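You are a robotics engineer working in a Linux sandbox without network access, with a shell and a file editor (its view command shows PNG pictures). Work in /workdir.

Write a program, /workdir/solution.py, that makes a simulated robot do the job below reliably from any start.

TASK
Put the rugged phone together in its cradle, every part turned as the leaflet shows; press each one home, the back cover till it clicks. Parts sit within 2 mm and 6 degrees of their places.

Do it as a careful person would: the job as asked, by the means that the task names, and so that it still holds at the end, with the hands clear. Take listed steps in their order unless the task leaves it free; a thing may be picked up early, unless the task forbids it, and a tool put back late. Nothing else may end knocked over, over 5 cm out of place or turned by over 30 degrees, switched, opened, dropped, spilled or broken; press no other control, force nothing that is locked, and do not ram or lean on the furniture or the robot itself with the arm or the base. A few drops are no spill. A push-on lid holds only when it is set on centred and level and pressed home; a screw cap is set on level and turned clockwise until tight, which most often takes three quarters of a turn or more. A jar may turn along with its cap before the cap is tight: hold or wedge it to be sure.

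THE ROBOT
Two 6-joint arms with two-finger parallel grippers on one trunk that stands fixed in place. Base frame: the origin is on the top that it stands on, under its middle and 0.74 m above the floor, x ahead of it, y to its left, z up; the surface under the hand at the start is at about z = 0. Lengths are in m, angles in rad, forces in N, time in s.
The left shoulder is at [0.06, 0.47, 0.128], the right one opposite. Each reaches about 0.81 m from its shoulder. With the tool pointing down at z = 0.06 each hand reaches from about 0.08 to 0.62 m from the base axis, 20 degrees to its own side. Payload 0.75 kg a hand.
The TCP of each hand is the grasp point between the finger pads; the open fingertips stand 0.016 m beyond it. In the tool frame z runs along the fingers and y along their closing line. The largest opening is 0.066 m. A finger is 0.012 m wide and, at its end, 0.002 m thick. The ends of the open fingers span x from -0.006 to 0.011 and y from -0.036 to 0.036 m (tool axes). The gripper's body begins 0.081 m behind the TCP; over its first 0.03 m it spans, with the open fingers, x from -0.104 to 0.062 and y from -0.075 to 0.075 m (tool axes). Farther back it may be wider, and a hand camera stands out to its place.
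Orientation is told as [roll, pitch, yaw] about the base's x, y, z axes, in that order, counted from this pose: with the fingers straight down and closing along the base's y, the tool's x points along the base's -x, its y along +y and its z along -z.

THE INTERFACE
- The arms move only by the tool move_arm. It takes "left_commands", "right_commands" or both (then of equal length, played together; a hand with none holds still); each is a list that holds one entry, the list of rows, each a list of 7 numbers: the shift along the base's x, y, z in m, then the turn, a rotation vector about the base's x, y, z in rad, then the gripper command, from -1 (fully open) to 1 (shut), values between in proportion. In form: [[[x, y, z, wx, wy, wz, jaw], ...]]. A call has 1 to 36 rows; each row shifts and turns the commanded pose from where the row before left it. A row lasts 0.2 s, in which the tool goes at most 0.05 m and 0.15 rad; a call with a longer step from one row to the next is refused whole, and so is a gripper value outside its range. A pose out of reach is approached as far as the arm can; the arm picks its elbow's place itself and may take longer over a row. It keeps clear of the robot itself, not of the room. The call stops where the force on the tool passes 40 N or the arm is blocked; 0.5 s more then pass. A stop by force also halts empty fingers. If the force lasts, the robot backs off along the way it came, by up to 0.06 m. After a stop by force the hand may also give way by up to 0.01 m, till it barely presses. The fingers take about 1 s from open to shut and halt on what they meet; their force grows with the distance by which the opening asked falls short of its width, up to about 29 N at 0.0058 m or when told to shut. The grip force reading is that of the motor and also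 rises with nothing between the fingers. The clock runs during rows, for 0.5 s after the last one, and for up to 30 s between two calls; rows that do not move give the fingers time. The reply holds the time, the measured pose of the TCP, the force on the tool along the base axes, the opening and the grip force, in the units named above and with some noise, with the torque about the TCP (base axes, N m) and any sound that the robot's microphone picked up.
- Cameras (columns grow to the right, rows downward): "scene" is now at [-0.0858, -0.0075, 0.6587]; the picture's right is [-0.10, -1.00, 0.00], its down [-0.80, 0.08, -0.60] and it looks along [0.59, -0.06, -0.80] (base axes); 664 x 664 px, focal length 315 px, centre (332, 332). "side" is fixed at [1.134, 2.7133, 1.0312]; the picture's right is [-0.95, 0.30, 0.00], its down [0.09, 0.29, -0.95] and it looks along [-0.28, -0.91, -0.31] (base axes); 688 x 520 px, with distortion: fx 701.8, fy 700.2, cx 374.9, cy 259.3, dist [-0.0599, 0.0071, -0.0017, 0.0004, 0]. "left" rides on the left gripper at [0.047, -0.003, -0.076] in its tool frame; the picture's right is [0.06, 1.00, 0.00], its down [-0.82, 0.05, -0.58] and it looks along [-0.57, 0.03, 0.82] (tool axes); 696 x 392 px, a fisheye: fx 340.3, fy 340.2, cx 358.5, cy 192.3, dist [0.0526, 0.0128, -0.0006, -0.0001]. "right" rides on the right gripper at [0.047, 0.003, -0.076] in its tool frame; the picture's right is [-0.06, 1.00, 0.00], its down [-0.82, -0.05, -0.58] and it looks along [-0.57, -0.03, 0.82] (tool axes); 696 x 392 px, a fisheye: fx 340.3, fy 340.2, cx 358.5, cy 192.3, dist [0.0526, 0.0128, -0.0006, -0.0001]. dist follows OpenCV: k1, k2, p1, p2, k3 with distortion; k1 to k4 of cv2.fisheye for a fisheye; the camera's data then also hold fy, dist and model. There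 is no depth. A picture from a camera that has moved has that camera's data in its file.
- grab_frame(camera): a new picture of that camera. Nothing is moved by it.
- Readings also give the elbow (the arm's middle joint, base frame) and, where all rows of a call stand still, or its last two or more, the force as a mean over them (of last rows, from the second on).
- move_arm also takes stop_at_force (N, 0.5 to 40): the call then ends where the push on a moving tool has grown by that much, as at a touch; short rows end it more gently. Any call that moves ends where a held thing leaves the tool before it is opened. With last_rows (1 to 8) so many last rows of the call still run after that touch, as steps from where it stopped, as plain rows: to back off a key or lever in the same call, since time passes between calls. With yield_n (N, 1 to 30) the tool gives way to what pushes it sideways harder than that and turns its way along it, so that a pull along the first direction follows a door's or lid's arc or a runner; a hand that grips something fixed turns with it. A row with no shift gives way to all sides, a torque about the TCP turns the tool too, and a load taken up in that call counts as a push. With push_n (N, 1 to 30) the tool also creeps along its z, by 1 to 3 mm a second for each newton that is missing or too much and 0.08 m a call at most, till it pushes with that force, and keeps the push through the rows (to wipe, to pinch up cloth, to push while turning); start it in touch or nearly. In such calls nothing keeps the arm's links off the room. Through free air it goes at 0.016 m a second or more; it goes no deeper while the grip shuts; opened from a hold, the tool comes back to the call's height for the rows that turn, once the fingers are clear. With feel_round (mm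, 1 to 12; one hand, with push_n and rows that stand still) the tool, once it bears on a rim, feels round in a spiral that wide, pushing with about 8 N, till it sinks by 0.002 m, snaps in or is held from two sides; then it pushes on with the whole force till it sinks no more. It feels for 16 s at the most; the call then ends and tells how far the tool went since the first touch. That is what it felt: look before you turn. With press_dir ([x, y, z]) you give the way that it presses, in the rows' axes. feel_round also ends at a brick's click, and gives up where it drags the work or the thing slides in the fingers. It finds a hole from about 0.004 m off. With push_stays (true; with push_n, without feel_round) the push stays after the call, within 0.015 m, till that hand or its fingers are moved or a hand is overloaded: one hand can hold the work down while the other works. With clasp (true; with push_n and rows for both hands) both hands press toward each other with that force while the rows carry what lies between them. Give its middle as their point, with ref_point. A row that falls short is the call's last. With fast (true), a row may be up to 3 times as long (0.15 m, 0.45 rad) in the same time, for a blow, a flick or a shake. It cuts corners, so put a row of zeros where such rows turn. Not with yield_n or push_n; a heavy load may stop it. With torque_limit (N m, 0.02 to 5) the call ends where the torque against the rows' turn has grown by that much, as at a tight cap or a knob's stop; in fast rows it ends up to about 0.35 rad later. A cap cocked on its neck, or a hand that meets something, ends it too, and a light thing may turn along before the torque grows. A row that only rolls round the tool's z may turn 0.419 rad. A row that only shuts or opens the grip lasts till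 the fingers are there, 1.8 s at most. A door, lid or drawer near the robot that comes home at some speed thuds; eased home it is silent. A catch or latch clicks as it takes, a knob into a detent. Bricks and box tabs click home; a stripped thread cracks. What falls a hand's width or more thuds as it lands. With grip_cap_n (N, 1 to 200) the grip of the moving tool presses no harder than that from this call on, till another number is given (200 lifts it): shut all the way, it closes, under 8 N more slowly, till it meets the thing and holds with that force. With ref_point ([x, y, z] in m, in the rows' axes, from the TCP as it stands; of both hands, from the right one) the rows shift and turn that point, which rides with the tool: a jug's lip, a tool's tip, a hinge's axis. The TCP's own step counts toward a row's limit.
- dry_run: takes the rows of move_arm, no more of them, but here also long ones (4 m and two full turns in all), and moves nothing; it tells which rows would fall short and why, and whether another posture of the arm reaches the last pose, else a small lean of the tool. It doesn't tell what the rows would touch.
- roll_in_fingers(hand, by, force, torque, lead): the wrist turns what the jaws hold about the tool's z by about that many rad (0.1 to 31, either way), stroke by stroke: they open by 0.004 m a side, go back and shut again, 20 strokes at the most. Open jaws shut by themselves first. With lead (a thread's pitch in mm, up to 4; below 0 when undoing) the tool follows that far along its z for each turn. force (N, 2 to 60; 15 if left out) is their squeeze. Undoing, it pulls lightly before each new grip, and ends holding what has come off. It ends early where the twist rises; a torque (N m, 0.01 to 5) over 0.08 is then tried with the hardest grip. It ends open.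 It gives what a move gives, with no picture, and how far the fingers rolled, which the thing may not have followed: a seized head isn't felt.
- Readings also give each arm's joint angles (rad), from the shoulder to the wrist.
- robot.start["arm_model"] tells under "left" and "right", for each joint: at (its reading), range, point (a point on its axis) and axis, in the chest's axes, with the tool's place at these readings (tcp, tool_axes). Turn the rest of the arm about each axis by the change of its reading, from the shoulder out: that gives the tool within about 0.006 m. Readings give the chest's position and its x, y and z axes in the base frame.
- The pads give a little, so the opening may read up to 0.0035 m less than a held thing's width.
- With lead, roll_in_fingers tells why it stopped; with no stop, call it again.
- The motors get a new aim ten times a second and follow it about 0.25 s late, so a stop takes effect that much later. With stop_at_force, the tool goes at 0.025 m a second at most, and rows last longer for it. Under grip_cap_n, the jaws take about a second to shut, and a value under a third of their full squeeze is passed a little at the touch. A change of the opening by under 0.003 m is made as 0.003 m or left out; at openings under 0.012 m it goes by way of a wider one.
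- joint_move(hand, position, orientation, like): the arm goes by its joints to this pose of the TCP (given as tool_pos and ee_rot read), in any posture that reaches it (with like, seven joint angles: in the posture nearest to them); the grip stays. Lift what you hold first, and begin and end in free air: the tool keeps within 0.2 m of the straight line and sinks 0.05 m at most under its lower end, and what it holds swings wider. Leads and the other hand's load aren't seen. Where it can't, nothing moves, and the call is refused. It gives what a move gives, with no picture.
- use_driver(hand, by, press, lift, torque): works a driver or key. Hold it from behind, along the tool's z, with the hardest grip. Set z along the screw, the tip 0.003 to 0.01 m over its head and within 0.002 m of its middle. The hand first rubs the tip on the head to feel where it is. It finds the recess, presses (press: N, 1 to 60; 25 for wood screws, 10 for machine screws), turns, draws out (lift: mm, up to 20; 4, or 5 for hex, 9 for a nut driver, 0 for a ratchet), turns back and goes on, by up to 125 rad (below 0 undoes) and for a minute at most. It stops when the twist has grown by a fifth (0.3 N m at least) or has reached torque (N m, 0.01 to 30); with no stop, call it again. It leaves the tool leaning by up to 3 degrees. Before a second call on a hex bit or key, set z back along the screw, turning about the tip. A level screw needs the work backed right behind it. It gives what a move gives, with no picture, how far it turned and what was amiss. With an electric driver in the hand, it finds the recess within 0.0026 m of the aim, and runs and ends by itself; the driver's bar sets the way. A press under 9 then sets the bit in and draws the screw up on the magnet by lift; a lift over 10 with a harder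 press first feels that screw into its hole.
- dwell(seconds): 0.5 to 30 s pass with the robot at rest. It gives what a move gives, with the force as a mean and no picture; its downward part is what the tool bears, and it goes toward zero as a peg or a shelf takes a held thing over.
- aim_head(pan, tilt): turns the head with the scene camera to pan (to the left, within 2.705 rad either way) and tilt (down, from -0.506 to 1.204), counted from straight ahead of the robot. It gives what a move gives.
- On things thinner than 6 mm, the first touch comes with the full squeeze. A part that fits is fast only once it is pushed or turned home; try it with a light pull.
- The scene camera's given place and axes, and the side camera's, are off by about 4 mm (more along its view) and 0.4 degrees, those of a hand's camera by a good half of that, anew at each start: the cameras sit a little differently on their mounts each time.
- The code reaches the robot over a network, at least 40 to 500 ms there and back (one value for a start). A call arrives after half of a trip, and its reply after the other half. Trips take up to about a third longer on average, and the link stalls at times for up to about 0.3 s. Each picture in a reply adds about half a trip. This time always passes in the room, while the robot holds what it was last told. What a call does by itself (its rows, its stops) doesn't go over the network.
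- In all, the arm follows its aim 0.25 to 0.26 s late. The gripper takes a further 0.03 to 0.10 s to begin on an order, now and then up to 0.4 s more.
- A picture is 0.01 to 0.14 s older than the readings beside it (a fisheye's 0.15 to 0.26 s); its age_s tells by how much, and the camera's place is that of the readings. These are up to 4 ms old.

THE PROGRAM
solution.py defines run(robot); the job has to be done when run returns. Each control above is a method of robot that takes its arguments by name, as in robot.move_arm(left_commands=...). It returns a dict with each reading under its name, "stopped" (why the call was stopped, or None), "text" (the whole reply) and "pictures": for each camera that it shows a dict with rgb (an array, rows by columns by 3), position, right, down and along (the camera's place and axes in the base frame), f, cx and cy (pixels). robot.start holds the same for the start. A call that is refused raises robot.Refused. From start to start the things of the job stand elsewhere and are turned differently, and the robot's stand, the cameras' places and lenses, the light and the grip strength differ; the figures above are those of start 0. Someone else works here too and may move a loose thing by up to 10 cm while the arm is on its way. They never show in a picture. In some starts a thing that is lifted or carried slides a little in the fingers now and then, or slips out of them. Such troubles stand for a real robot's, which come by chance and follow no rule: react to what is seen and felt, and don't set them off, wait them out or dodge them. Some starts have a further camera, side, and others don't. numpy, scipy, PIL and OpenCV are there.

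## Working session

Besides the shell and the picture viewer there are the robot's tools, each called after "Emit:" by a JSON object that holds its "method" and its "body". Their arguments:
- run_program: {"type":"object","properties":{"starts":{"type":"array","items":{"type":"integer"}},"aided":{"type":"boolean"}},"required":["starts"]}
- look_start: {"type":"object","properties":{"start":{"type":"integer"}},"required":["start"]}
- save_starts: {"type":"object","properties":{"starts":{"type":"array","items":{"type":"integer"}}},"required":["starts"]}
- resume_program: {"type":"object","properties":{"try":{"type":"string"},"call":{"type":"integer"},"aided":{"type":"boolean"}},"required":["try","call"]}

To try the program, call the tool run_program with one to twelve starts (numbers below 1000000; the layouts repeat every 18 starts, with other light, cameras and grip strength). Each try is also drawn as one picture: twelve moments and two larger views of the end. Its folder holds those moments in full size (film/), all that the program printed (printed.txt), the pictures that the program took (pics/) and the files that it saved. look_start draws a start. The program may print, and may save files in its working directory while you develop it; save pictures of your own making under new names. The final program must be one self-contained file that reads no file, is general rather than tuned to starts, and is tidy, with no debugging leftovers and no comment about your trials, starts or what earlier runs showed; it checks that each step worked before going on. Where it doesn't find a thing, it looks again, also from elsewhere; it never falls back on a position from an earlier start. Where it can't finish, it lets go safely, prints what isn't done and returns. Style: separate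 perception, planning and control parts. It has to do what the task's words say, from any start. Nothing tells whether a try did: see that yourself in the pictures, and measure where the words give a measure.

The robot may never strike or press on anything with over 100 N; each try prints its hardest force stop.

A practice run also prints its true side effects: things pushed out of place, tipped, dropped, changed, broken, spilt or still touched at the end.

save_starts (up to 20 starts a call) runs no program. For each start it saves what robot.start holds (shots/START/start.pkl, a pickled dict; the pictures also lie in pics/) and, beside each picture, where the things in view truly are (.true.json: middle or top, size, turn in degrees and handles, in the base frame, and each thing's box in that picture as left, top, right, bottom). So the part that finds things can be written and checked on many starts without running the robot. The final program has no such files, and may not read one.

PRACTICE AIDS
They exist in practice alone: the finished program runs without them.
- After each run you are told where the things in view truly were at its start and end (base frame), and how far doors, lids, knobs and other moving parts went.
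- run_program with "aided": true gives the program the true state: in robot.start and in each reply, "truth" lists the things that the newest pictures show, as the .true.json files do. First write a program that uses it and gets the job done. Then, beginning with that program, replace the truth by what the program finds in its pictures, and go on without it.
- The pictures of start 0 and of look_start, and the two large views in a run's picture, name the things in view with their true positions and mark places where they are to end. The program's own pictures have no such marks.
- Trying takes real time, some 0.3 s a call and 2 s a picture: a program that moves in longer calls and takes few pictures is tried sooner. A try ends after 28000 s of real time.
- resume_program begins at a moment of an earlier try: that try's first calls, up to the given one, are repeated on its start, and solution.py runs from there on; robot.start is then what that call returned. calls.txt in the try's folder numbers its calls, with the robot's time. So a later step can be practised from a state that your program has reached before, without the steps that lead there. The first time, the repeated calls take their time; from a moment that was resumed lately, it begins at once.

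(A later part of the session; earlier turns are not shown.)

```bash
cd /workdir; cat src/j_job.py src/z_run.py
```

```text
# ======================================================================================
# The job
# ======================================================================================

CARRY = 36.0
ATTEMPTS = 6


@dataclass
class Grip:
    """A part in the hand: its width between the fingers and its pose from the fingertips."""
    part: Part
    width: float
    held: np.ndarray


class Job:
    """Takes the parts into the phone one by one. Only one arm is at work at a time."""

    def __init__(self, robot):
        self.bench = Bench()
        self.lookout = Lookout(robot, self.bench)
        self.arms = self.lookout.arms
        self.arm, self.grip, self.snaps_before, self.failures = self.arms[0], None, 0, Counter()

    @property
    def snapped(self):
        """Whether the part that is being put in has been heard to snap home."""
        return sum(arm.snaps for arm in self.arms) > self.snaps_before

    @property
    def holding(self):
        return self.grip is not None and -3.0 < self.arm.opening - self.grip.width < 1.5

    def reach_for(self, part, grasp):
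        """Brings the open fingers down around a loose part; gives the part's pose."""
        arm, hold, views = self.arm, grasp.hold, []
        arm.set_opening(grasp.opening)
        arm.move(arm.over(self.bench.places[part] @ hold, 40), rest=2)
        pose = self.lookout.locate(arm, part, views)
        clear = grasp.depth + 3
        for attempt in range(7):
            arm.hover(pose @ hold, max(16, clear + 6))
            arm.glide(arm.over(pose @ hold, clear), 1.5)
            pose = self.lookout.locate(arm, part, views[:1])
            note("gate", arm.miss(arm.over(pose @ hold, clear)) * DEG)  # dev
            if np.linalg.norm(arm.miss(arm.over(pose @ hold, clear))[:2]) < 2.5:
                arm.glide(shifted(pose @ hold, z=0.2), 0.4)
                note("glide", arm.miss(pose @ hold) * DEG, arm.force)  # dev
                arm.rest()
                note("rested", arm.miss(pose @ hold) * DEG, arm.force)  # dev
                miss = arm.miss(pose @ hold)
                if np.linalg.norm(miss[:2]) < 1.8 and abs(miss[2]) < 0.7 + 0.15 * attempt:
                    return pose
                if attempt and miss[2] < -2.0:
                    break
            arm.rise((pose @ hold)[2, 3] + 24)
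        raise Setback("the fingers did not get to it")

    def pick(self, part, grasp):
        if grasp is None:
            raise Setback("no hand can take it as it lies")
        note("pick", part.name, grasp.arm.name, grasp.hold[:3, 2], grasp.way, grasp.opening - grasp.width)  # dev
        arm = self.arm = grasp.arm
        self.lookout.call_up(arm)
        self.failures[grasp.way] += 1
        pose = self.reach_for(part, grasp)
        arm.open_to(0)
        note("grip", arm.opening, grasp.width, arm.miss(pose @ grasp.hold) * DEG, arm.force)  # dev
        held = inverse(arm.tips) @ pose
        held[1, 3] = 0.0
        if part is not COVER:
            held[:3, :3] = grasp.hold[:3, :3].T
        self.grip = Grip(part, grasp.width, held)
        if not self.holding:
            self.grip = None
            raise Setback("the fingers did not close on it")
        self.failures.clear()
        arm.rise(arm.tips[2, 3] + max(CARRY - part.heights(pose)[0], 14), rest=2)
        self.check_hold()
        checkpoint(self)  # dev

    def check_hold(self):
        """Finds the part's pose in the fingers; gives the view past it and that pose."""
        arm, grip = self.arm, self.grip
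        if not self.holding:
            raise Setback("it has slipped out of the fingers")
        self.bench.places[grip.part] = arm.tips @ grip.held
        view = self.lookout.look(arm)
        fit = fit_held(view.at(arm.model.mount), grip.part, grip.held)
        note("hold", fit.seen, fit.agreement, fit.pose[:3, 3], step_between(grip.held, fit.pose) * DEG, arm.opening)  # dev
        overlay(view.at(arm.model.mount), grip.part, fit.pose)  # dev
        if fit.agreement < 0.35:
            raise Setback("it sits askew in the fingers")
        return view, fit.pose

    def release(self):
        arm, grip = self.arm, self.grip
        arm.bear(2.0)
        self.bench.places[grip.part], self.grip = arm.tips @ grip.held, None
        arm.open_to(grip.width + (20 if grip.part is COVER else 5.5))
        arm.rise(arm.tips[2, 3] + 16)

    def set_down(self):
        """Lays the held part on a free spot of the mat."""
        arm, part, held = self.arm, self.grip.part, self.grip.held
        arm.rise(arm.tips[2, 3] + CARRY - part.heights(arm.tips @ held)[0])
        holds = laying_holds(part, held)
        spot = free_spot(arm.model, part, arm.tips @ inverse(holds[0]), holds, self.bench.obstacles(part))
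        if spot is None:
            raise Setback("there is no room to lay it down")
        note("set down", spot[:3, 3])  # dev
        target = spot @ holds[0]
        arm.move(arm.over(target, CARRY - MAT_TOP), pace=12)
        arm.hover(target, 12, 0.03)
        arm.glide(shifted(target, z=3))
        arm.sink(target)
        note("laid", arm.miss(target) * DEG, arm.force)  # dev
        self.release()
        self.bench.places[part] = levelled(self.bench.places[part], MAT_TOP)

    def set_upright(self, part):
        """Tips a tumbled part over, a quarter turn at a time, until it lies the right way up."""
        for _ in range(4):
            pose = self.bench.places[part]
            if not tumbled(pose):
                return
            self.pick(part, plan_tipping(self.arms, part, pose, self.bench.obstacles(part), self.failures))
            self.set_down()
            self.lookout.seek(part)
        raise Setback("it does not come to lie the right way up")

    def choose_grasp(self, part, goal, ways):
        costs = {way: 25 * self.failures[way] for way in ways}
        return plan_grasp(self.arms, part, self.bench.places[part], goal, self.bench.obstacles(part), costs)

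    def fetch(self, part):
        """Takes a part the way it fits into the phone. If it lies badly for that, it goes by way of the mat."""
        self.set_upright(part)
        pose, seat = self.bench.places[part], self.bench.seat(part)
        grasp = self.choose_grasp(part, seat, [fitting_way(part)])
        lies_badly = tilt_of(pose) > 0.03 or pose[2, 3] > RISER_TOP + 1
        if lies_badly or grasp is None or grasp.cramped or self.failures[grasp.way] > 1:
            self.pick(part, self.choose_grasp(part, levelled(pose, MAT_TOP), all_ways(part)))
            self.set_down()
            grasp = self.choose_grasp(part, seat, [fitting_way(part)])
        self.pick(part, grasp)

    def push(self, part):
        """Presses ever harder, until the part snaps in or has had all the force it needs."""
        for force in (6, 12, 17, 22) + (26,) * part.snaps + (29, 32, 34) * (part is COVER):
            if not self.snapped:
                self.arm.bear(force)
                note("lean", force, self.arm.tips[:3, 3], self.arm.force, extra(self.arm.reply))  # dev
        self.arm.bear(5.0)

    def touch_down(self, target, held, feel):
        """Lowers the held part onto its seat, feeling for the pocket if need be; tells how far it stands proud."""
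        arm, part = self.arm, self.grip.part
        allowance = max(0.0, 1.4 - finger_height(held))
        proud = arm.sink(target) - allowance
        note("DEPTH", part.name, held[2, 3], proud + allowance, arm.miss(target)[:2], arm.force[2])  # dev
        if not self.snapped and (feel or proud > 1.8):
            arm.feel_for_pocket()
            arm.bear(3.0)
            miss = arm.miss(target)
            note("FELT", part.name, held[2, 3], -miss[2], miss[:2], arm.force)  # dev
            if np.linalg.norm(miss[:2]) > 3.5:
                return np.inf
            proud = -miss[2] - allowance
        if part.snaps and not self.snapped:
            self.push(part)
            note("HELDPRESS", part.name, self.snapped, arm.miss(target) * DEG, arm.force)  # dev
        return proud

    def insert(self):
        """Brings the held part into its pocket."""
        arm, part, held, touches = self.arm, self.grip.part, self.grip.held, 0
        carry(self)  # dev
        arm.move(arm.over(self.bench.seat(part) @ inverse(held), CARRY - part.seat[2]))
        for attempt in range(10):
            arm.hover(self.bench.seat(part) @ inverse(held), 15, 0.4 / np.linalg.norm(part.size[:2] / 2) + 0.002)
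            view, held = self.check_hold()
            seat = self.lookout.track_phone(view, [(arm.tips @ held, part.size)]) @ self.bench.seats[part]
            target = seat @ inverse(held)
            arm.glide(shifted(target, z=3.3))
            miss = step_between(arm.tips @ held, seat)
            note("glide", miss * DEG, arm.force)  # dev
            if np.linalg.norm(miss[:2]) < 0.6 + 0.1 * attempt and miss[2] > -4.0 - 0.3 * attempt:
                proud = self.touch_down(target, held, feel=touches > 0)
                touches += 1
                if self.snapped or proud < 1.5 + 0.3 * touches and (touches > 1 or not part.snaps):
                    return
                arm.bear(2.0)
            arm.rise(target[2, 3] + 23)
        raise Setback("it did not go into its pocket")

    def press(self, part):
        """Presses a part home with the shut fingers; tells how far above its seat they feel it."""
        arm = self.arm
        spot = upright(arm.tips, apply(self.bench.seat(part), (*part.press_spot, part.size[2])))
        arm.set_opening(0)
        for _ in range(5):
            arm.hover(spot, 12, 0.03)
            if np.linalg.norm(arm.glide(shifted(spot, z=2.5), 0.5)[:2]) < 1.5:
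                break
            arm.rise(spot[2, 3] + 20)
        self.push(part)
        height = -arm.miss(spot)[2]
        note("PRESSED", part.name, self.snapped, arm.miss(spot) * DEG, arm.force)  # dev
        arm.bear(2.0)
        arm.rise(spot[2, 3] + 12)
        return height

    def secure(self, part, leeway):
        """Makes sure that a part in its pocket is home: by its snap, or else by touch and sight."""
        if not self.snapped:
            self.lookout.inspect(self.arm, part)
            felt = self.press(part)
        if part.snaps and not self.snapped:
            raise Setback("it did not snap in")
        if not part.snaps:
            miss = self.lookout.inspect(self.arm, part)
            note("HOME", part.name, felt, miss[2], np.degrees(np.linalg.norm(miss[3:5])))  # dev
            if (felt + miss[2]) / 2 > 0.85 + leeway or np.linalg.norm(miss[3:5]) > 0.08:
                raise Setback("it stands proud of its pocket")

    def let_go(self):
        """Gets the hand empty and clear of the work, whatever it was doing."""
        arm, grip = self.arm, self.grip
        if self.holding and self.snapped:
            self.release()
        elif self.holding:
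            self.set_down()
        else:
            if grip is not None:
                self.bench.places[grip.part], self.grip = arm.tips @ grip.held, None
            arm.open_to(arm.opening + 6)
        arm.rise(60)

    def install(self, part):
        self.snaps_before = sum(arm.snaps for arm in self.arms)
        for attempt in range(ATTEMPTS):
            try:
                if attempt or part not in self.bench.places:
                    self.let_go()
                    if not self.snapped:
                        self.lookout.seek(part)
                if not self.snapped and not (attempt % 2 and self.bench.in_pocket(part)):
                    self.fetch(part)
                    self.insert()
                    self.release()
                self.secure(part, leeway=0.15 * attempt)
            except Setback as setback:
                print(f"Setback with the {part.name}: {setback}.")
                note("SETBACK", part.name, setback)  # dev
                checkpoint(self)  # dev
            else:
                del self.bench.places[part]
                self.bench.seated[part] = self.bench.seats[part]
                checkpoint(self)  # dev
                return
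        raise Setback(f"the {part.name} could not be put in")

    def finish(self):
        """Leaves both hands empty and clear of the phone."""
        for _ in range(3):
            try:
                self.let_go()
                for arm in self.arms:
                    arm.park()
                return
            except Setback as setback:
                print(f"Setback in clearing the hands: {setback}.")


def run(robot):
    job, to_do = None, list(PARTS)
    try:
        job = Job(robot)
        job.lookout.take_stock()
        while to_do:
            job.install(to_do[0])
            to_do.pop(0)
        print("The phone is together: every part is home and the back cover has clicked.")
    except Setback as setback:
        print(f"Stopping because {setback}. Not put in: {', '.join(part.name for part in to_do)}.")
    if job is not None:
        job.finish()
```

```bash
cd /workdir; cat src/i_lookout.py src/f_locate.py src/b_model.py
```

```text
# ======================================================================================
# Looking: the moves that serve perception
# ======================================================================================

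HEAD_POSES = ((0.0, 0.95), (0.35, 1.1), (-0.35, 0.8))
CALIBRATION_POSES = ((0, 0, 55, 0), (70, 20, 55, 0), (40, 0, 60, 1.4), (70, -10, 60, -1.4))
SURVEY_POSES = ((170, -60, 170), (260, 0, 170), (200, 100, 170), (70, 80, 160))


class Lookout:
    """Takes the hands' cameras to where they see things, and keeps the bench up to date."""

    def __init__(self, robot, bench):
        self.bench = bench
        base = self.find_base(robot)
        self.arms = [Arm(robot, name, base) for name in ("left", "right")]

    @staticmethod
    def find_base(robot):
        likeness, base = find_cradle(robot.start["pictures"]["scene"])
        note("cradle", likeness)  # dev
        for pan, tilt in HEAD_POSES:
            if likeness < LIKE:
                robot.aim_head(pan=pan, tilt=tilt)
                likeness, base = find_cradle(robot.grab_frame(camera="scene")["pictures"]["scene"])
        if likeness < LIKE:
            raise Setback("the cradle is not to be seen")
        return base

    def call_up(self, arm):
        """Clears the bench for one arm."""
        for other in self.arms:
            if other is not arm:
                other.park()

    def look(self, arm, solids=(), untouched=False):
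        """A view from the hand. Whatever it shows of the cradle goes into the arm's calibration."""
        view, covariance = arm.look()
        fit = fit_camera(view, covariance, [*self.bench.solids(), *solids], untouched)
        if fit.seen > 15 and fit.agreement > 0.6:
            arm.model.learn(arm.joints, fit)
        note("look", arm.name, "seen %.0f %.2f" % (fit.seen, fit.agreement), step_between(view.pose, fit.pose) * DEG)  # dev
        return view.at(arm.model.camera(arm.joints)[0])

    def calibrate(self, arm):
        """Learns where the camera sits by the fingers, and where the hand truly is by the cradle."""
        self.call_up(arm)
        arm.move(downward(0, -15, 130))
        shots = []
        for opening in (16, 40, FULL_OPENING):
            arm.open_to(opening)
            shots.append((arm.picture(), arm.opening))
        arm.model.mount = fit_mount(shots, arm.model.mount).pose
        for x, y, z in ((0, -15, 130), (30, -30, 150), (-20, 10, 110)):
            arm.move(downward(arm.side * x, y, z))
            fit = first_camera_fit(*arm.look())
            note("first", fit.seen, fit.agreement)  # dev
            if fit.agreement > 0.6:
                break
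        else:
            raise Setback(f"the {arm.name} camera does not show the cradle")
        arm.model.learn(arm.joints, fit)
        for x, y, z, yaw in CALIBRATION_POSES:
            arm.move(downward(arm.side * x, y, z, arm.side * yaw), rest=2)
            self.look(arm, untouched=True)

    def survey(self, arm, offset=(0, 0, 0), untouched=False):
        """Views from high over the arm's half of the mat."""
        self.call_up(arm)
        arm.set_opening(FULL_OPENING)
        arm.rise(70)
        views = []
        for x, y, z in np.add(SURVEY_POSES, offset):
            arm.move(downward(arm.side * x, y, z), rest=2)
            views.append(self.look(arm, untouched=untouched))
        return views

    def take_stock(self):
        views = []
        for arm in self.arms:
            self.calibrate(arm)
            views += self.survey(arm, untouched=True)
        for part, pose in find_parts(views, PARTS).items():
            self.bench.enter(part, pose)

    def circle(self, part, point):
        """Views of a place from three sides."""
        arm, poses = plan_circle(self.arms, point, 60 + 0.3 * part.size[0])
        self.call_up(arm)
        arm.rise(70)
        arm.set_opening(FULL_OPENING)
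        views = []
        for pose in poses:
            arm.move(pose, rest=3)
            views.append(self.look(arm))
        return views

    def likely_places(self, part):
        """Where to look for a part: where it last was, then where wider views show something like it."""
        if part in self.bench.places:
            yield self.bench.places[part][:3, 3]
        for offset in ((0, 0, 0), (-40, 25, -35)):
            views = [view for arm in self.arms for view in self.survey(arm, offset)]
            yield best_match(without(views, self.bench.others(part)), part, MAT_TOP)[1][:3, 3]

    def seek(self, part):
        """Finds a part that is not known to lie where it was."""
        for point in self.likely_places(part):
            score = 0.0
            for size in (130, 40):
                views = self.circle(part, point)
                if len(views) < 2:
                    break
                score, pose = find_stray(views, self.bench, part, point, size)
                note("SEEK", part.name, len(views), score, pose[:3, 3], np.degrees(tilt_of(pose)), true_pose(self, part, pose))  # dev
                keep_views(self, views, part, point, size, pose)  # dev
                near, point = np.linalg.norm(pose[:2, 3] - point[:2]) < 15, pose[:3, 3]
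                if score < 1.0 or near and score > CREDIBLE:
                    break
            if score > CREDIBLE:
                return self.bench.update(part, pose)
        raise Setback("it is not to be found")

    def locate(self, arm, part, views):
        """Takes one more view of a loose part from near by and fits its pose."""
        views.append(self.look(arm))
        pose, doubt, needed = self.bench.places[part], 1.0, 0.5
        if len(views) == 1 and not tumbled(pose):
            likeness, near = search_near(views, part, pose, 20)
            note("likeness", likeness)  # dev
            pose, doubt, needed = (near, 2.0, 0.5) if likeness > LIKE else (pose, 1.0, 0.65)
        turns = 2 * doubt if part.symmetry and not tumbled(pose) else 0.01
        fit = fit_part(views, part, pose, spread((doubt, doubt, 0.3), (0.1, 0.1, turns)))
        note("located", fit.seen, fit.agreement, fit.pose[:3, 3], np.degrees(yaw_of(fit.pose)), true_pose(self, part, fit.pose))  # dev
        if fit.agreement < needed:
            overlay(views[-1], part, fit.pose)  # dev
            raise Setback("it does not show where it was")
        as_it_lies = pattern_match(views, part, fit.pose)
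        turned_round = pattern_match(views, part, turned(part, fit.pose, np.pi * UP))
        note("mark", part.name, as_it_lies, turned_round)  # dev
        if part.symmetry == 1 and turned_round > as_it_lies + 0.05:
            raise Setback("it lies the other way round")
        self.bench.places[part] = fit.pose
        return fit.pose

    def track_phone(self, view, solids):
        """The phone's pose as this view shows it."""
        fit = fit_phone(view, self.bench.frame, self.bench.seated, solids)
        note("phone", fit.seen, fit.agreement, step_between(np.eye(4), fit.pose) * DEG)  # dev
        if fit.agreement < 0.5:
            return self.bench.frame
        self.bench.frame = levelled(fit.pose, 0.0)
        return fit.pose

    def inspect(self, arm, part):
        """Looks at a part in its pocket; tells by what step it misses its seat."""
        bench = self.bench
        self.call_up(arm)
        arm.set_opening(FULL_OPENING)
        arm.move(upright(arm.tips, apply(bench.seat(part), (0, 0, part.size[2] + 20))), pace=8, rest=4)
        view = self.look(arm)
        seat = self.track_phone(view, [(bench.seat(part), part.size)]) @ bench.seats[part]
        others = [(pose, other.size) for other, pose in bench.others(part) if other is not MAIN_BOARD]
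        fit = fit_part([view], part, seat, spread(1.0, (3, 3, 3 if part.symmetry else 0.01)), others)
        note("SEATED", part.name, fit.seen, fit.agreement, step_between(seat, fit.pose) * DEG, true_pose(self, part, seat))  # dev
        overlay(view, part, fit.pose)  # dev
        bench.places[part] = bench.seat(part) @ inverse(seat) @ fit.pose
        if fit.agreement < 0.4 or not bench.in_pocket(part):
            raise Setback("it does not lie in its pocket")
        return step_between(seat, fit.pose)


# ======================================================================================
# Perception: where things lie
# ======================================================================================

LIKE = 0.45


def likeness_of(match):
    return match[0]


def agreement_of(fit):
    return fit.agreement


def find_cradle(picture):
    """The cradle in a picture from the head: the likeness, and the pose of the robot's base in the world."""
    likeness, cradle = search([View(picture, camera_pose(picture))], CRADLE, make_pose((300, 0, 0)), (400, 600))
    return likeness, inverse(level_pose(*cradle[:3, 3], wrapped(yaw_of(cradle) + np.pi / 2, np.pi) - np.pi / 2))


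def fit_phone(view, pose, seated, solids):
    """Fits the phone, which can slide a little in its cradle."""
    def scene(pose):
        edges = phone_edges(apply(inverse(pose), view.position), seated).placed(pose)
        return [(view, edges.in_sight(view.position, solids))]

    return fit_edges(scene, pose, spread((0.8, 0.8, 0.25), (0.08, 0.08, 0.5)), (6, 4, 2.5, 2))


def fit_part(views, part, pose, covariance, solids=(), reaches=(6, 4, 2.5, 2), edges=part_edges):
    """Fits a part's edges in some views."""
    def scene(pose):
        return [(view, edges(part, apply(inverse(pose), view.position)).placed(pose).in_sight(view.position, solids))
                for view in views]

    return fit_edges(scene, pose, covariance, reaches)


def hue(colours):
    logs = np.log(np.asarray(colours, np.float32) + 12)
    return logs - logs.mean(-1, keepdims=True)


def pattern_match(views, part, pose, unseen=0.0):
    """How the pattern on a part's top correlates with the views, by hue more than by brightness."""
    steps = np.linspace(-0.45, 0.45, 31)
    x, y = (grid.ravel() for grid in np.meshgrid(steps * part.body.length, steps * part.body.width))
    colours, heights = part.colours(x, y, MAT)
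    inside = np.hypot(x, y) < 0.45 * part.body.length if part.body.round else heights > 0
    matches = []
    for view in views:
        pixels = view.project(apply(pose, np.c_[x, y, heights]))
        seen = view.shows(pixels) & inside
        if unit(apply(inverse(pose), view.position))[2] > 0.25 and seen.sum() > 0.5 * inside.sum():
            shown, drawn = (np.log(rgb[seen] + 12) + 1.5 * hue(rgb[seen]) for rgb in (view.sample(pixels), colours))
            matches.append(unit((shown - shown.mean(0)).ravel()) @ unit((drawn - drawn.mean(0)).ravel()))
    return max(matches, default=unseen)


def fit_held(view, part, held):
    """Fits a part in the fingers, where it may have slid. The view is placed in the fingertips' frame."""
    def merit(fit):
        return fit.agreement + 0.5 * pattern_match([view], part, fit.pose)

    doubt = spread((1.0, 0.3, 0.05), (0.3, 1.5, 0.5 if part.symmetry else 0.01))
    fit = fit_part([view], part, held, doubt)
    doubt = spread((1.5, 0.3, 0.7), (0.3, 6.0, 0.5 if part.symmetry else 0.01))
    slid = max((fit_part([view], part, shifted(held, x), doubt) for x in (0, -2, 2, -4, 4, -6, 6)), key=merit)
    note("slid", merit(fit), merit(slid), step_between(held, slid.pose) * DEG)  # dev
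    return slid if merit(slid) > merit(fit) + 0.12 else fit


def turned(part, pose, turn):
    """A part's pose turned about its middle, in its own axes."""
    return pose @ make_pose(part.middle - rotation(turn) @ part.middle, rotation(turn))


def outline(part, pose, margin=0.0):
    return apply(pose, np.c_[SQUARE * (part.size[:2] / 2 + margin), np.full(4, part.body.top)])


def on_mat(points, margin=0.0):
    return np.all((MAT_CORNERS[0] < points[..., :2] + margin) & (points[..., :2] - margin < MAT_CORNERS[1]))


def without(views, things):
    """The views with these things, each a part and its pose, masked out."""
    views = [copy(view) for view in views]
    for view in views:
        for part, pose in things:
            view.hide(outline(part, pose))
    return views


def best_match(views, part, foot):
    """The place in any one of the views that is most like the part: the likeness and the pose."""
    best = (0.0, np.eye(4))
    for view in views:
        height = view.position[2]
        plane = level_pose(*(view.position + view.pose[:3, 2] * 0.75 * height)[:2], foot)
        likeness, pose = search([view], part, plane, (1.3 * height, 0.85 * height), fineness=0.6)
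        if likeness > LIKE - 0.05 and on_mat(pose[:3, 3], 25):
            best = max(best, search([view], part, level_pose(*pose[:3, 3]), (8, 8)), key=likeness_of)
    return best


def find_parts(views, parts):
    """The poses of those parts that the views show. The surest match goes first and claims its place."""
    feet = {part: MAT_TOP if part is COVER else RISER_TOP for part in parts}
    views = without(views, [(CRADLE, np.eye(4))])
    matches, found = {part: best_match(views, part, feet[part]) for part in parts}, {}
    while matches:
        part = max(matches, key=lambda candidate: likeness_of(matches[candidate]))
        likeness, pose = matches.pop(part)
        note("found", part.name, likeness, pose[:3, 3], np.degrees(yaw_of(pose)))  # dev
        if likeness < LIKE:
            break
        found[part], views = pose, without(views, [(part, pose)])
        for other, (_, rival) in matches.items():
            if np.all(abs(apply(inverse(pose), rival[:3, 3])[:2]) < part.size[:2] / 2 + 3):
                matches[other] = best_match(views, other, feet[other])
    return found


class Bench:
    """What is known of the things on the mat. Seats are poses in the phone, whose own pose is frame."""

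    def __init__(self):
        self.frame = np.eye(4)
        self.places, self.seats, self.seated, self.risers = {}, {}, {}, []

    def seat(self, part):
        return self.frame @ self.seats[part]

    def enter(self, part, pose):
        """Notes a part that is seen for the first time. Its seat is the one that takes the least turn."""
        self.places[part] = pose
        turn = wrapped(yaw_of(pose), 2 * np.pi / max(1, part.symmetry))
        self.seats[part] = level_pose(*part.seat, yaw_of(pose) - turn)
        if part is not COVER:
            self.risers.append((levelled(pose, 0.0), (*0.8 * part.size[:2], RISER_TOP)))

    def update(self, part, pose):
        """Notes where a part has got to. Of the turns that look alike, it keeps the one it had."""
        if part not in self.seats:
            self.enter(part, pose)
        if tumbled(pose):
            self.places[part] = pose
            return
        turn = yaw_of(self.places[part]) - yaw_of(pose)
        pose = pose @ level_pose(0, 0, 0, turn - (wrapped(turn, 2 * np.pi / part.symmetry) if part.symmetry else 0.0))
        on_riser = any(np.linalg.norm((pose - riser)[:2, 3]) < max(size[:2]) / 2 for riser, size in self.risers)
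        support = RISER_TOP if on_riser and pose[2, 3] > (MAT_TOP + RISER_TOP) / 2 else MAT_TOP
        flat = np.all(abs(outline(part, pose)[:, 2] - part.body.top - support) < 2.5)
        self.places[part] = levelled(pose, support) if flat else pose

    def others(self, part=None):
        """The other parts, loose or seated, each with its pose."""
        poses = {**self.places, **{other: self.seat(other) for other in self.seated}}
        return [(other, pose) for other, pose in poses.items() if other is not part]

    def solids(self, part=None):
        return [(pose, other.size) for other, pose in self.others(part)]

    def fixtures(self):
        """The risers, the cradle's bars, and the phone's frame with its inner rim and its fences."""
        bars = [(level_pose(bar.x, bar.y, 0), (bar.length, bar.width, bar.top)) for bar in BARS]
        fences = [(self.frame @ level_pose(*part.seat), (*part.size[:2] + 2, 2.0))
                  for part in PARTS if part.seat[2] == FLOOR]
        frame = [(self.frame, (*CRADLE.size[:2] - inset, FENCE_TOP)) for inset in (0.0, 8.7)]
        return [*self.risers, *bars, *frame, *fences]

    def obstacles(self, part):
        """All that stands up from the mat but for this part."""
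        return self.solids(part) + self.fixtures()

    def in_pocket(self, part):
        """Whether the part lies over its pocket and no higher than the fences around that."""
        misses = outline(part, self.places[part]) - outline(part, self.seat(part))
        return np.linalg.norm(misses[:, :2], axis=1).max() < 2.0 and misses[:, 2].max() < 3.2


# ======================================================================================
# The phone, as the leaflet shows it
# ======================================================================================

MAT_TOP, RISER_TOP, FLOOR, BOARD_TOP, LEDGE, FENCE_TOP = 10.0, 17.0, 14.0, 17.7, 15.0, 16.5
MAT_CORNERS = ((-350, -105), (350, 195))
MAT = (85, 135, 175)
BLACK, GREY, SILVER, WHITE = (50, 53, 55), (110, 116, 120), (150, 157, 160), (215, 225, 225)
GOLD, BRASS, GREEN, LENS, ORANGE = (165, 140, 65), (200, 178, 88), (48, 102, 76), (45, 53, 90), (215, 118, 55)
LESS_GREEN, BRIGHTER, DULLER = (0.8, -1.3, 0.7), (1, 0.3, 0.3), (-1, -0.3, -0.3)


@dataclass(frozen=True)
class Shape:
    """A rectangle or disc on a part, seen from above; raised ones have sides that show.

    contrast is the colour's change outwards at its edge, or zero where any change will do.
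    """
    length: float
    width: float
    top: float
    colour: tuple
    x: float = 0.0
    y: float = 0.0
    contrast: tuple = (0, 0, 0)
    round: bool = False
    raised: bool = False


@dataclass(frozen=True)
class Part:
    """The first shape is the body. In the phone the fingers have room along grip_axis, down to grip_height.

    symmetry is the number of turns in which it looks the same, or zero for a round part.
    """
    name: str
    shapes: tuple
    seat: tuple
    symmetry: int
    grip_axis: int = 0
    grip_height: float = 4.7
    snaps: bool = False
    press_spot: tuple = (0, 0)

    @property
    def body(self):
        return self.shapes[0]

    @property
    def size(self):
        return np.array([self.body.length, self.body.width, max(shape.top for shape in self.shapes)])

    @property
    def handle(self):
        """The first shape that reaches up between the fingers."""
        return next(shape for shape in self.shapes if shape.top > self.grip_height)

    @property
    def middle(self):
        return UP * self.body.top / 2

    @property
    def rim(self):
        """The corners of the body's foot, anticlockwise."""
        angles = np.arange(12) * np.pi / 6
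        corners = np.c_[np.cos(angles), np.sin(angles)] if self.body.round else SQUARE
        return np.c_[corners * self.size[:2] / 2, np.zeros(len(corners))]

    def corners(self, pose):
        return apply(pose, np.r_[self.rim, self.rim + 2 * self.middle])

    def heights(self, pose):
        """The heights of the body's lowest and highest corner in a pose."""
        return np.sort(self.corners(pose)[:, 2])[[0, -1]]

    def colours(self, x, y, ground):
        """The colours and heights of the part's top at some places."""
        colours, heights = np.full(x.shape + (3,), ground, np.float32), np.zeros(x.shape)
        for shape in self.shapes:
            u, v = abs(x - shape.x) / shape.length, abs(y - shape.y) / shape.width
            inside = (np.hypot(u, v) if shape.round else np.maximum(u, v)) < 0.5
            colours[inside], heights[inside] = shape.colour, shape.top
        return colours, heights


patch, box = Shape, partial(Shape, raised=True)


def disc(diameter, *args, **options):
    return Shape(diameter, diameter, *args, round=True, **options)


def socket(length, width, y):
    """A silver fence on the main board."""
    return (patch(length + 2.9, width + 2.9, 5.1, SILVER, -1.5, y, DULLER),
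            patch(length + 0.55, width + 0.45, 5.1, GREEN, -1.5, y, BRIGHTER))


def rings(diameter, top, x, y):
    return (disc(diameter, top, GOLD, i * x, j * y, DULLER) for i in (1, -1) for j in (1, -1))


MAIN_BOARD = Part("main board", (
    box(29, 56, 3.7, GREEN, contrast=LESS_GREEN), patch(3.4, 18.2, 4.0, GOLD, 12.7, 0, DULLER),
    *rings(3.3, 3.9, 11.6, 25.7), *socket(20, 17, 17), *socket(19, 13, -2), *socket(16, 12, -19)),
    (-45, 0, FLOOR), 1, 0, 1.6, press_spot=(-1.5, 6.5))
COVER = Part("back cover", (
    box(171.5, 81.5, 10, ORANGE), patch(21, 40, 11, BLACK, -71.6, 16.1), disc(34, 19, BLACK, raised=True)),
    (0, 0, 16.0), 1, 0, 12.5, True)
PARTS = (
    MAIN_BOARD,
    Part("storage module", (box(16, 12, 4.6, (48, 97, 186)), patch(9.6, 7.2, 4.8, BLACK)),
         (-46.5, -19, BOARD_TOP), 2, 0, 2.2, True),
    Part("card reader", (box(19, 13, 4.7, BRASS), *(patch(0.8, 9.8, 4.7, GOLD, x) for x in (-7.4, 0, 7.4)),
                         *(patch(14.8, 0.8, 4.7, GOLD, 0, y) for y in (-4.6, 0, 4.6))),
         (-46.5, -2, BOARD_TOP), 2, 0, 2.2, True),
    Part("shield can", (box(20, 17, 5.0, WHITE), *(disc(1.4, 5.0, GREY, x, y) for x in (-6, 0, 6) for y in (-4, 4))),
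         (-46.5, 17, BOARD_TOP), 2, 0, 2.2, True),
    Part("wide camera", (box(13.9, 13.9, 8, (130, 80, 52)), disc(10.4, 9.2, BLACK, raised=True), disc(6.4, 9.6, LENS)),
         (-72, 6, FLOOR), 4, snaps=True),
    Part("main camera", (box(17, 17, 8, SILVER), disc(13.5, 9.2, BLACK, raised=True), disc(8.3, 9.7, LENS)),
         (-72, 25, FLOOR), 4, snaps=True),
    Part("earpiece", (box(12, 15, 7.4, (185, 62, 62)), patch(7.8, 10.7, 7.7, (180, 135, 138))), (-72, -26, FLOOR), 2),
    Part("front camera", (box(11, 11, 7.7, WHITE), patch(6, 6, 7.9, GOLD)), (-72, -10, FLOOR), 4, snaps=True),
    Part("earphone socket", (box(14, 12, 7.4, (220, 200, 85)),
                             *(patch(1.5, 12, 7.6, (190, 192, 170), x) for x in (-4, 0, 4))),
         (73.5, -24, FLOOR), 2),
    Part("charging board", (box(13.6, 42, 4.0, GREEN, contrast=LESS_GREEN), box(8.6, 8.6, 6.8, SILVER, 2.5, 0, DULLER),
                            *rings(2.1, 4.0, 5.6, 19.4)), (73.5, 10, FLOOR), 1, 1, 1.8, True),
    Part("coin motor", (disc(13, 7.9, SILVER, raised=True), disc(8.6, 7.9, (120, 88, 172))), (54.5, -17, FLOOR), 0, 1),
    Part("loudspeaker", (box(17.9, 29.9, 8.2, BLACK), patch(11.6, 19.6, 8.6, GREY)), (54.5, 16, FLOOR), 2, 1),
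    Part("battery", (box(67.4, 55.1, 8.3, BLACK), patch(10.4, 18, 8.6, GOLD, -29.1)), (8, 0, FLOOR), 1, 1, 3.5),
    COVER,
)
BARS = (box(86.8, 7.72, 17, WHITE, 0, 46.76), box(86.8, 7.72, 17, WHITE, 0, -46.76),
        box(7.73, 50.06, 17, WHITE, 91.78), box(7.73, 50.06, 17, WHITE, -91.78))
PADS = tuple(patch(6, 2.5, 14.1, GOLD, *part.seat[:2]) for part in PARTS[4:12]) + (patch(4, 18, 14.1, GOLD, -22),)
CRADLE = Part("cradle", (box(172.3, 82.2, LEDGE, GREY), *BARS), (0, 0, 0), 2)
```

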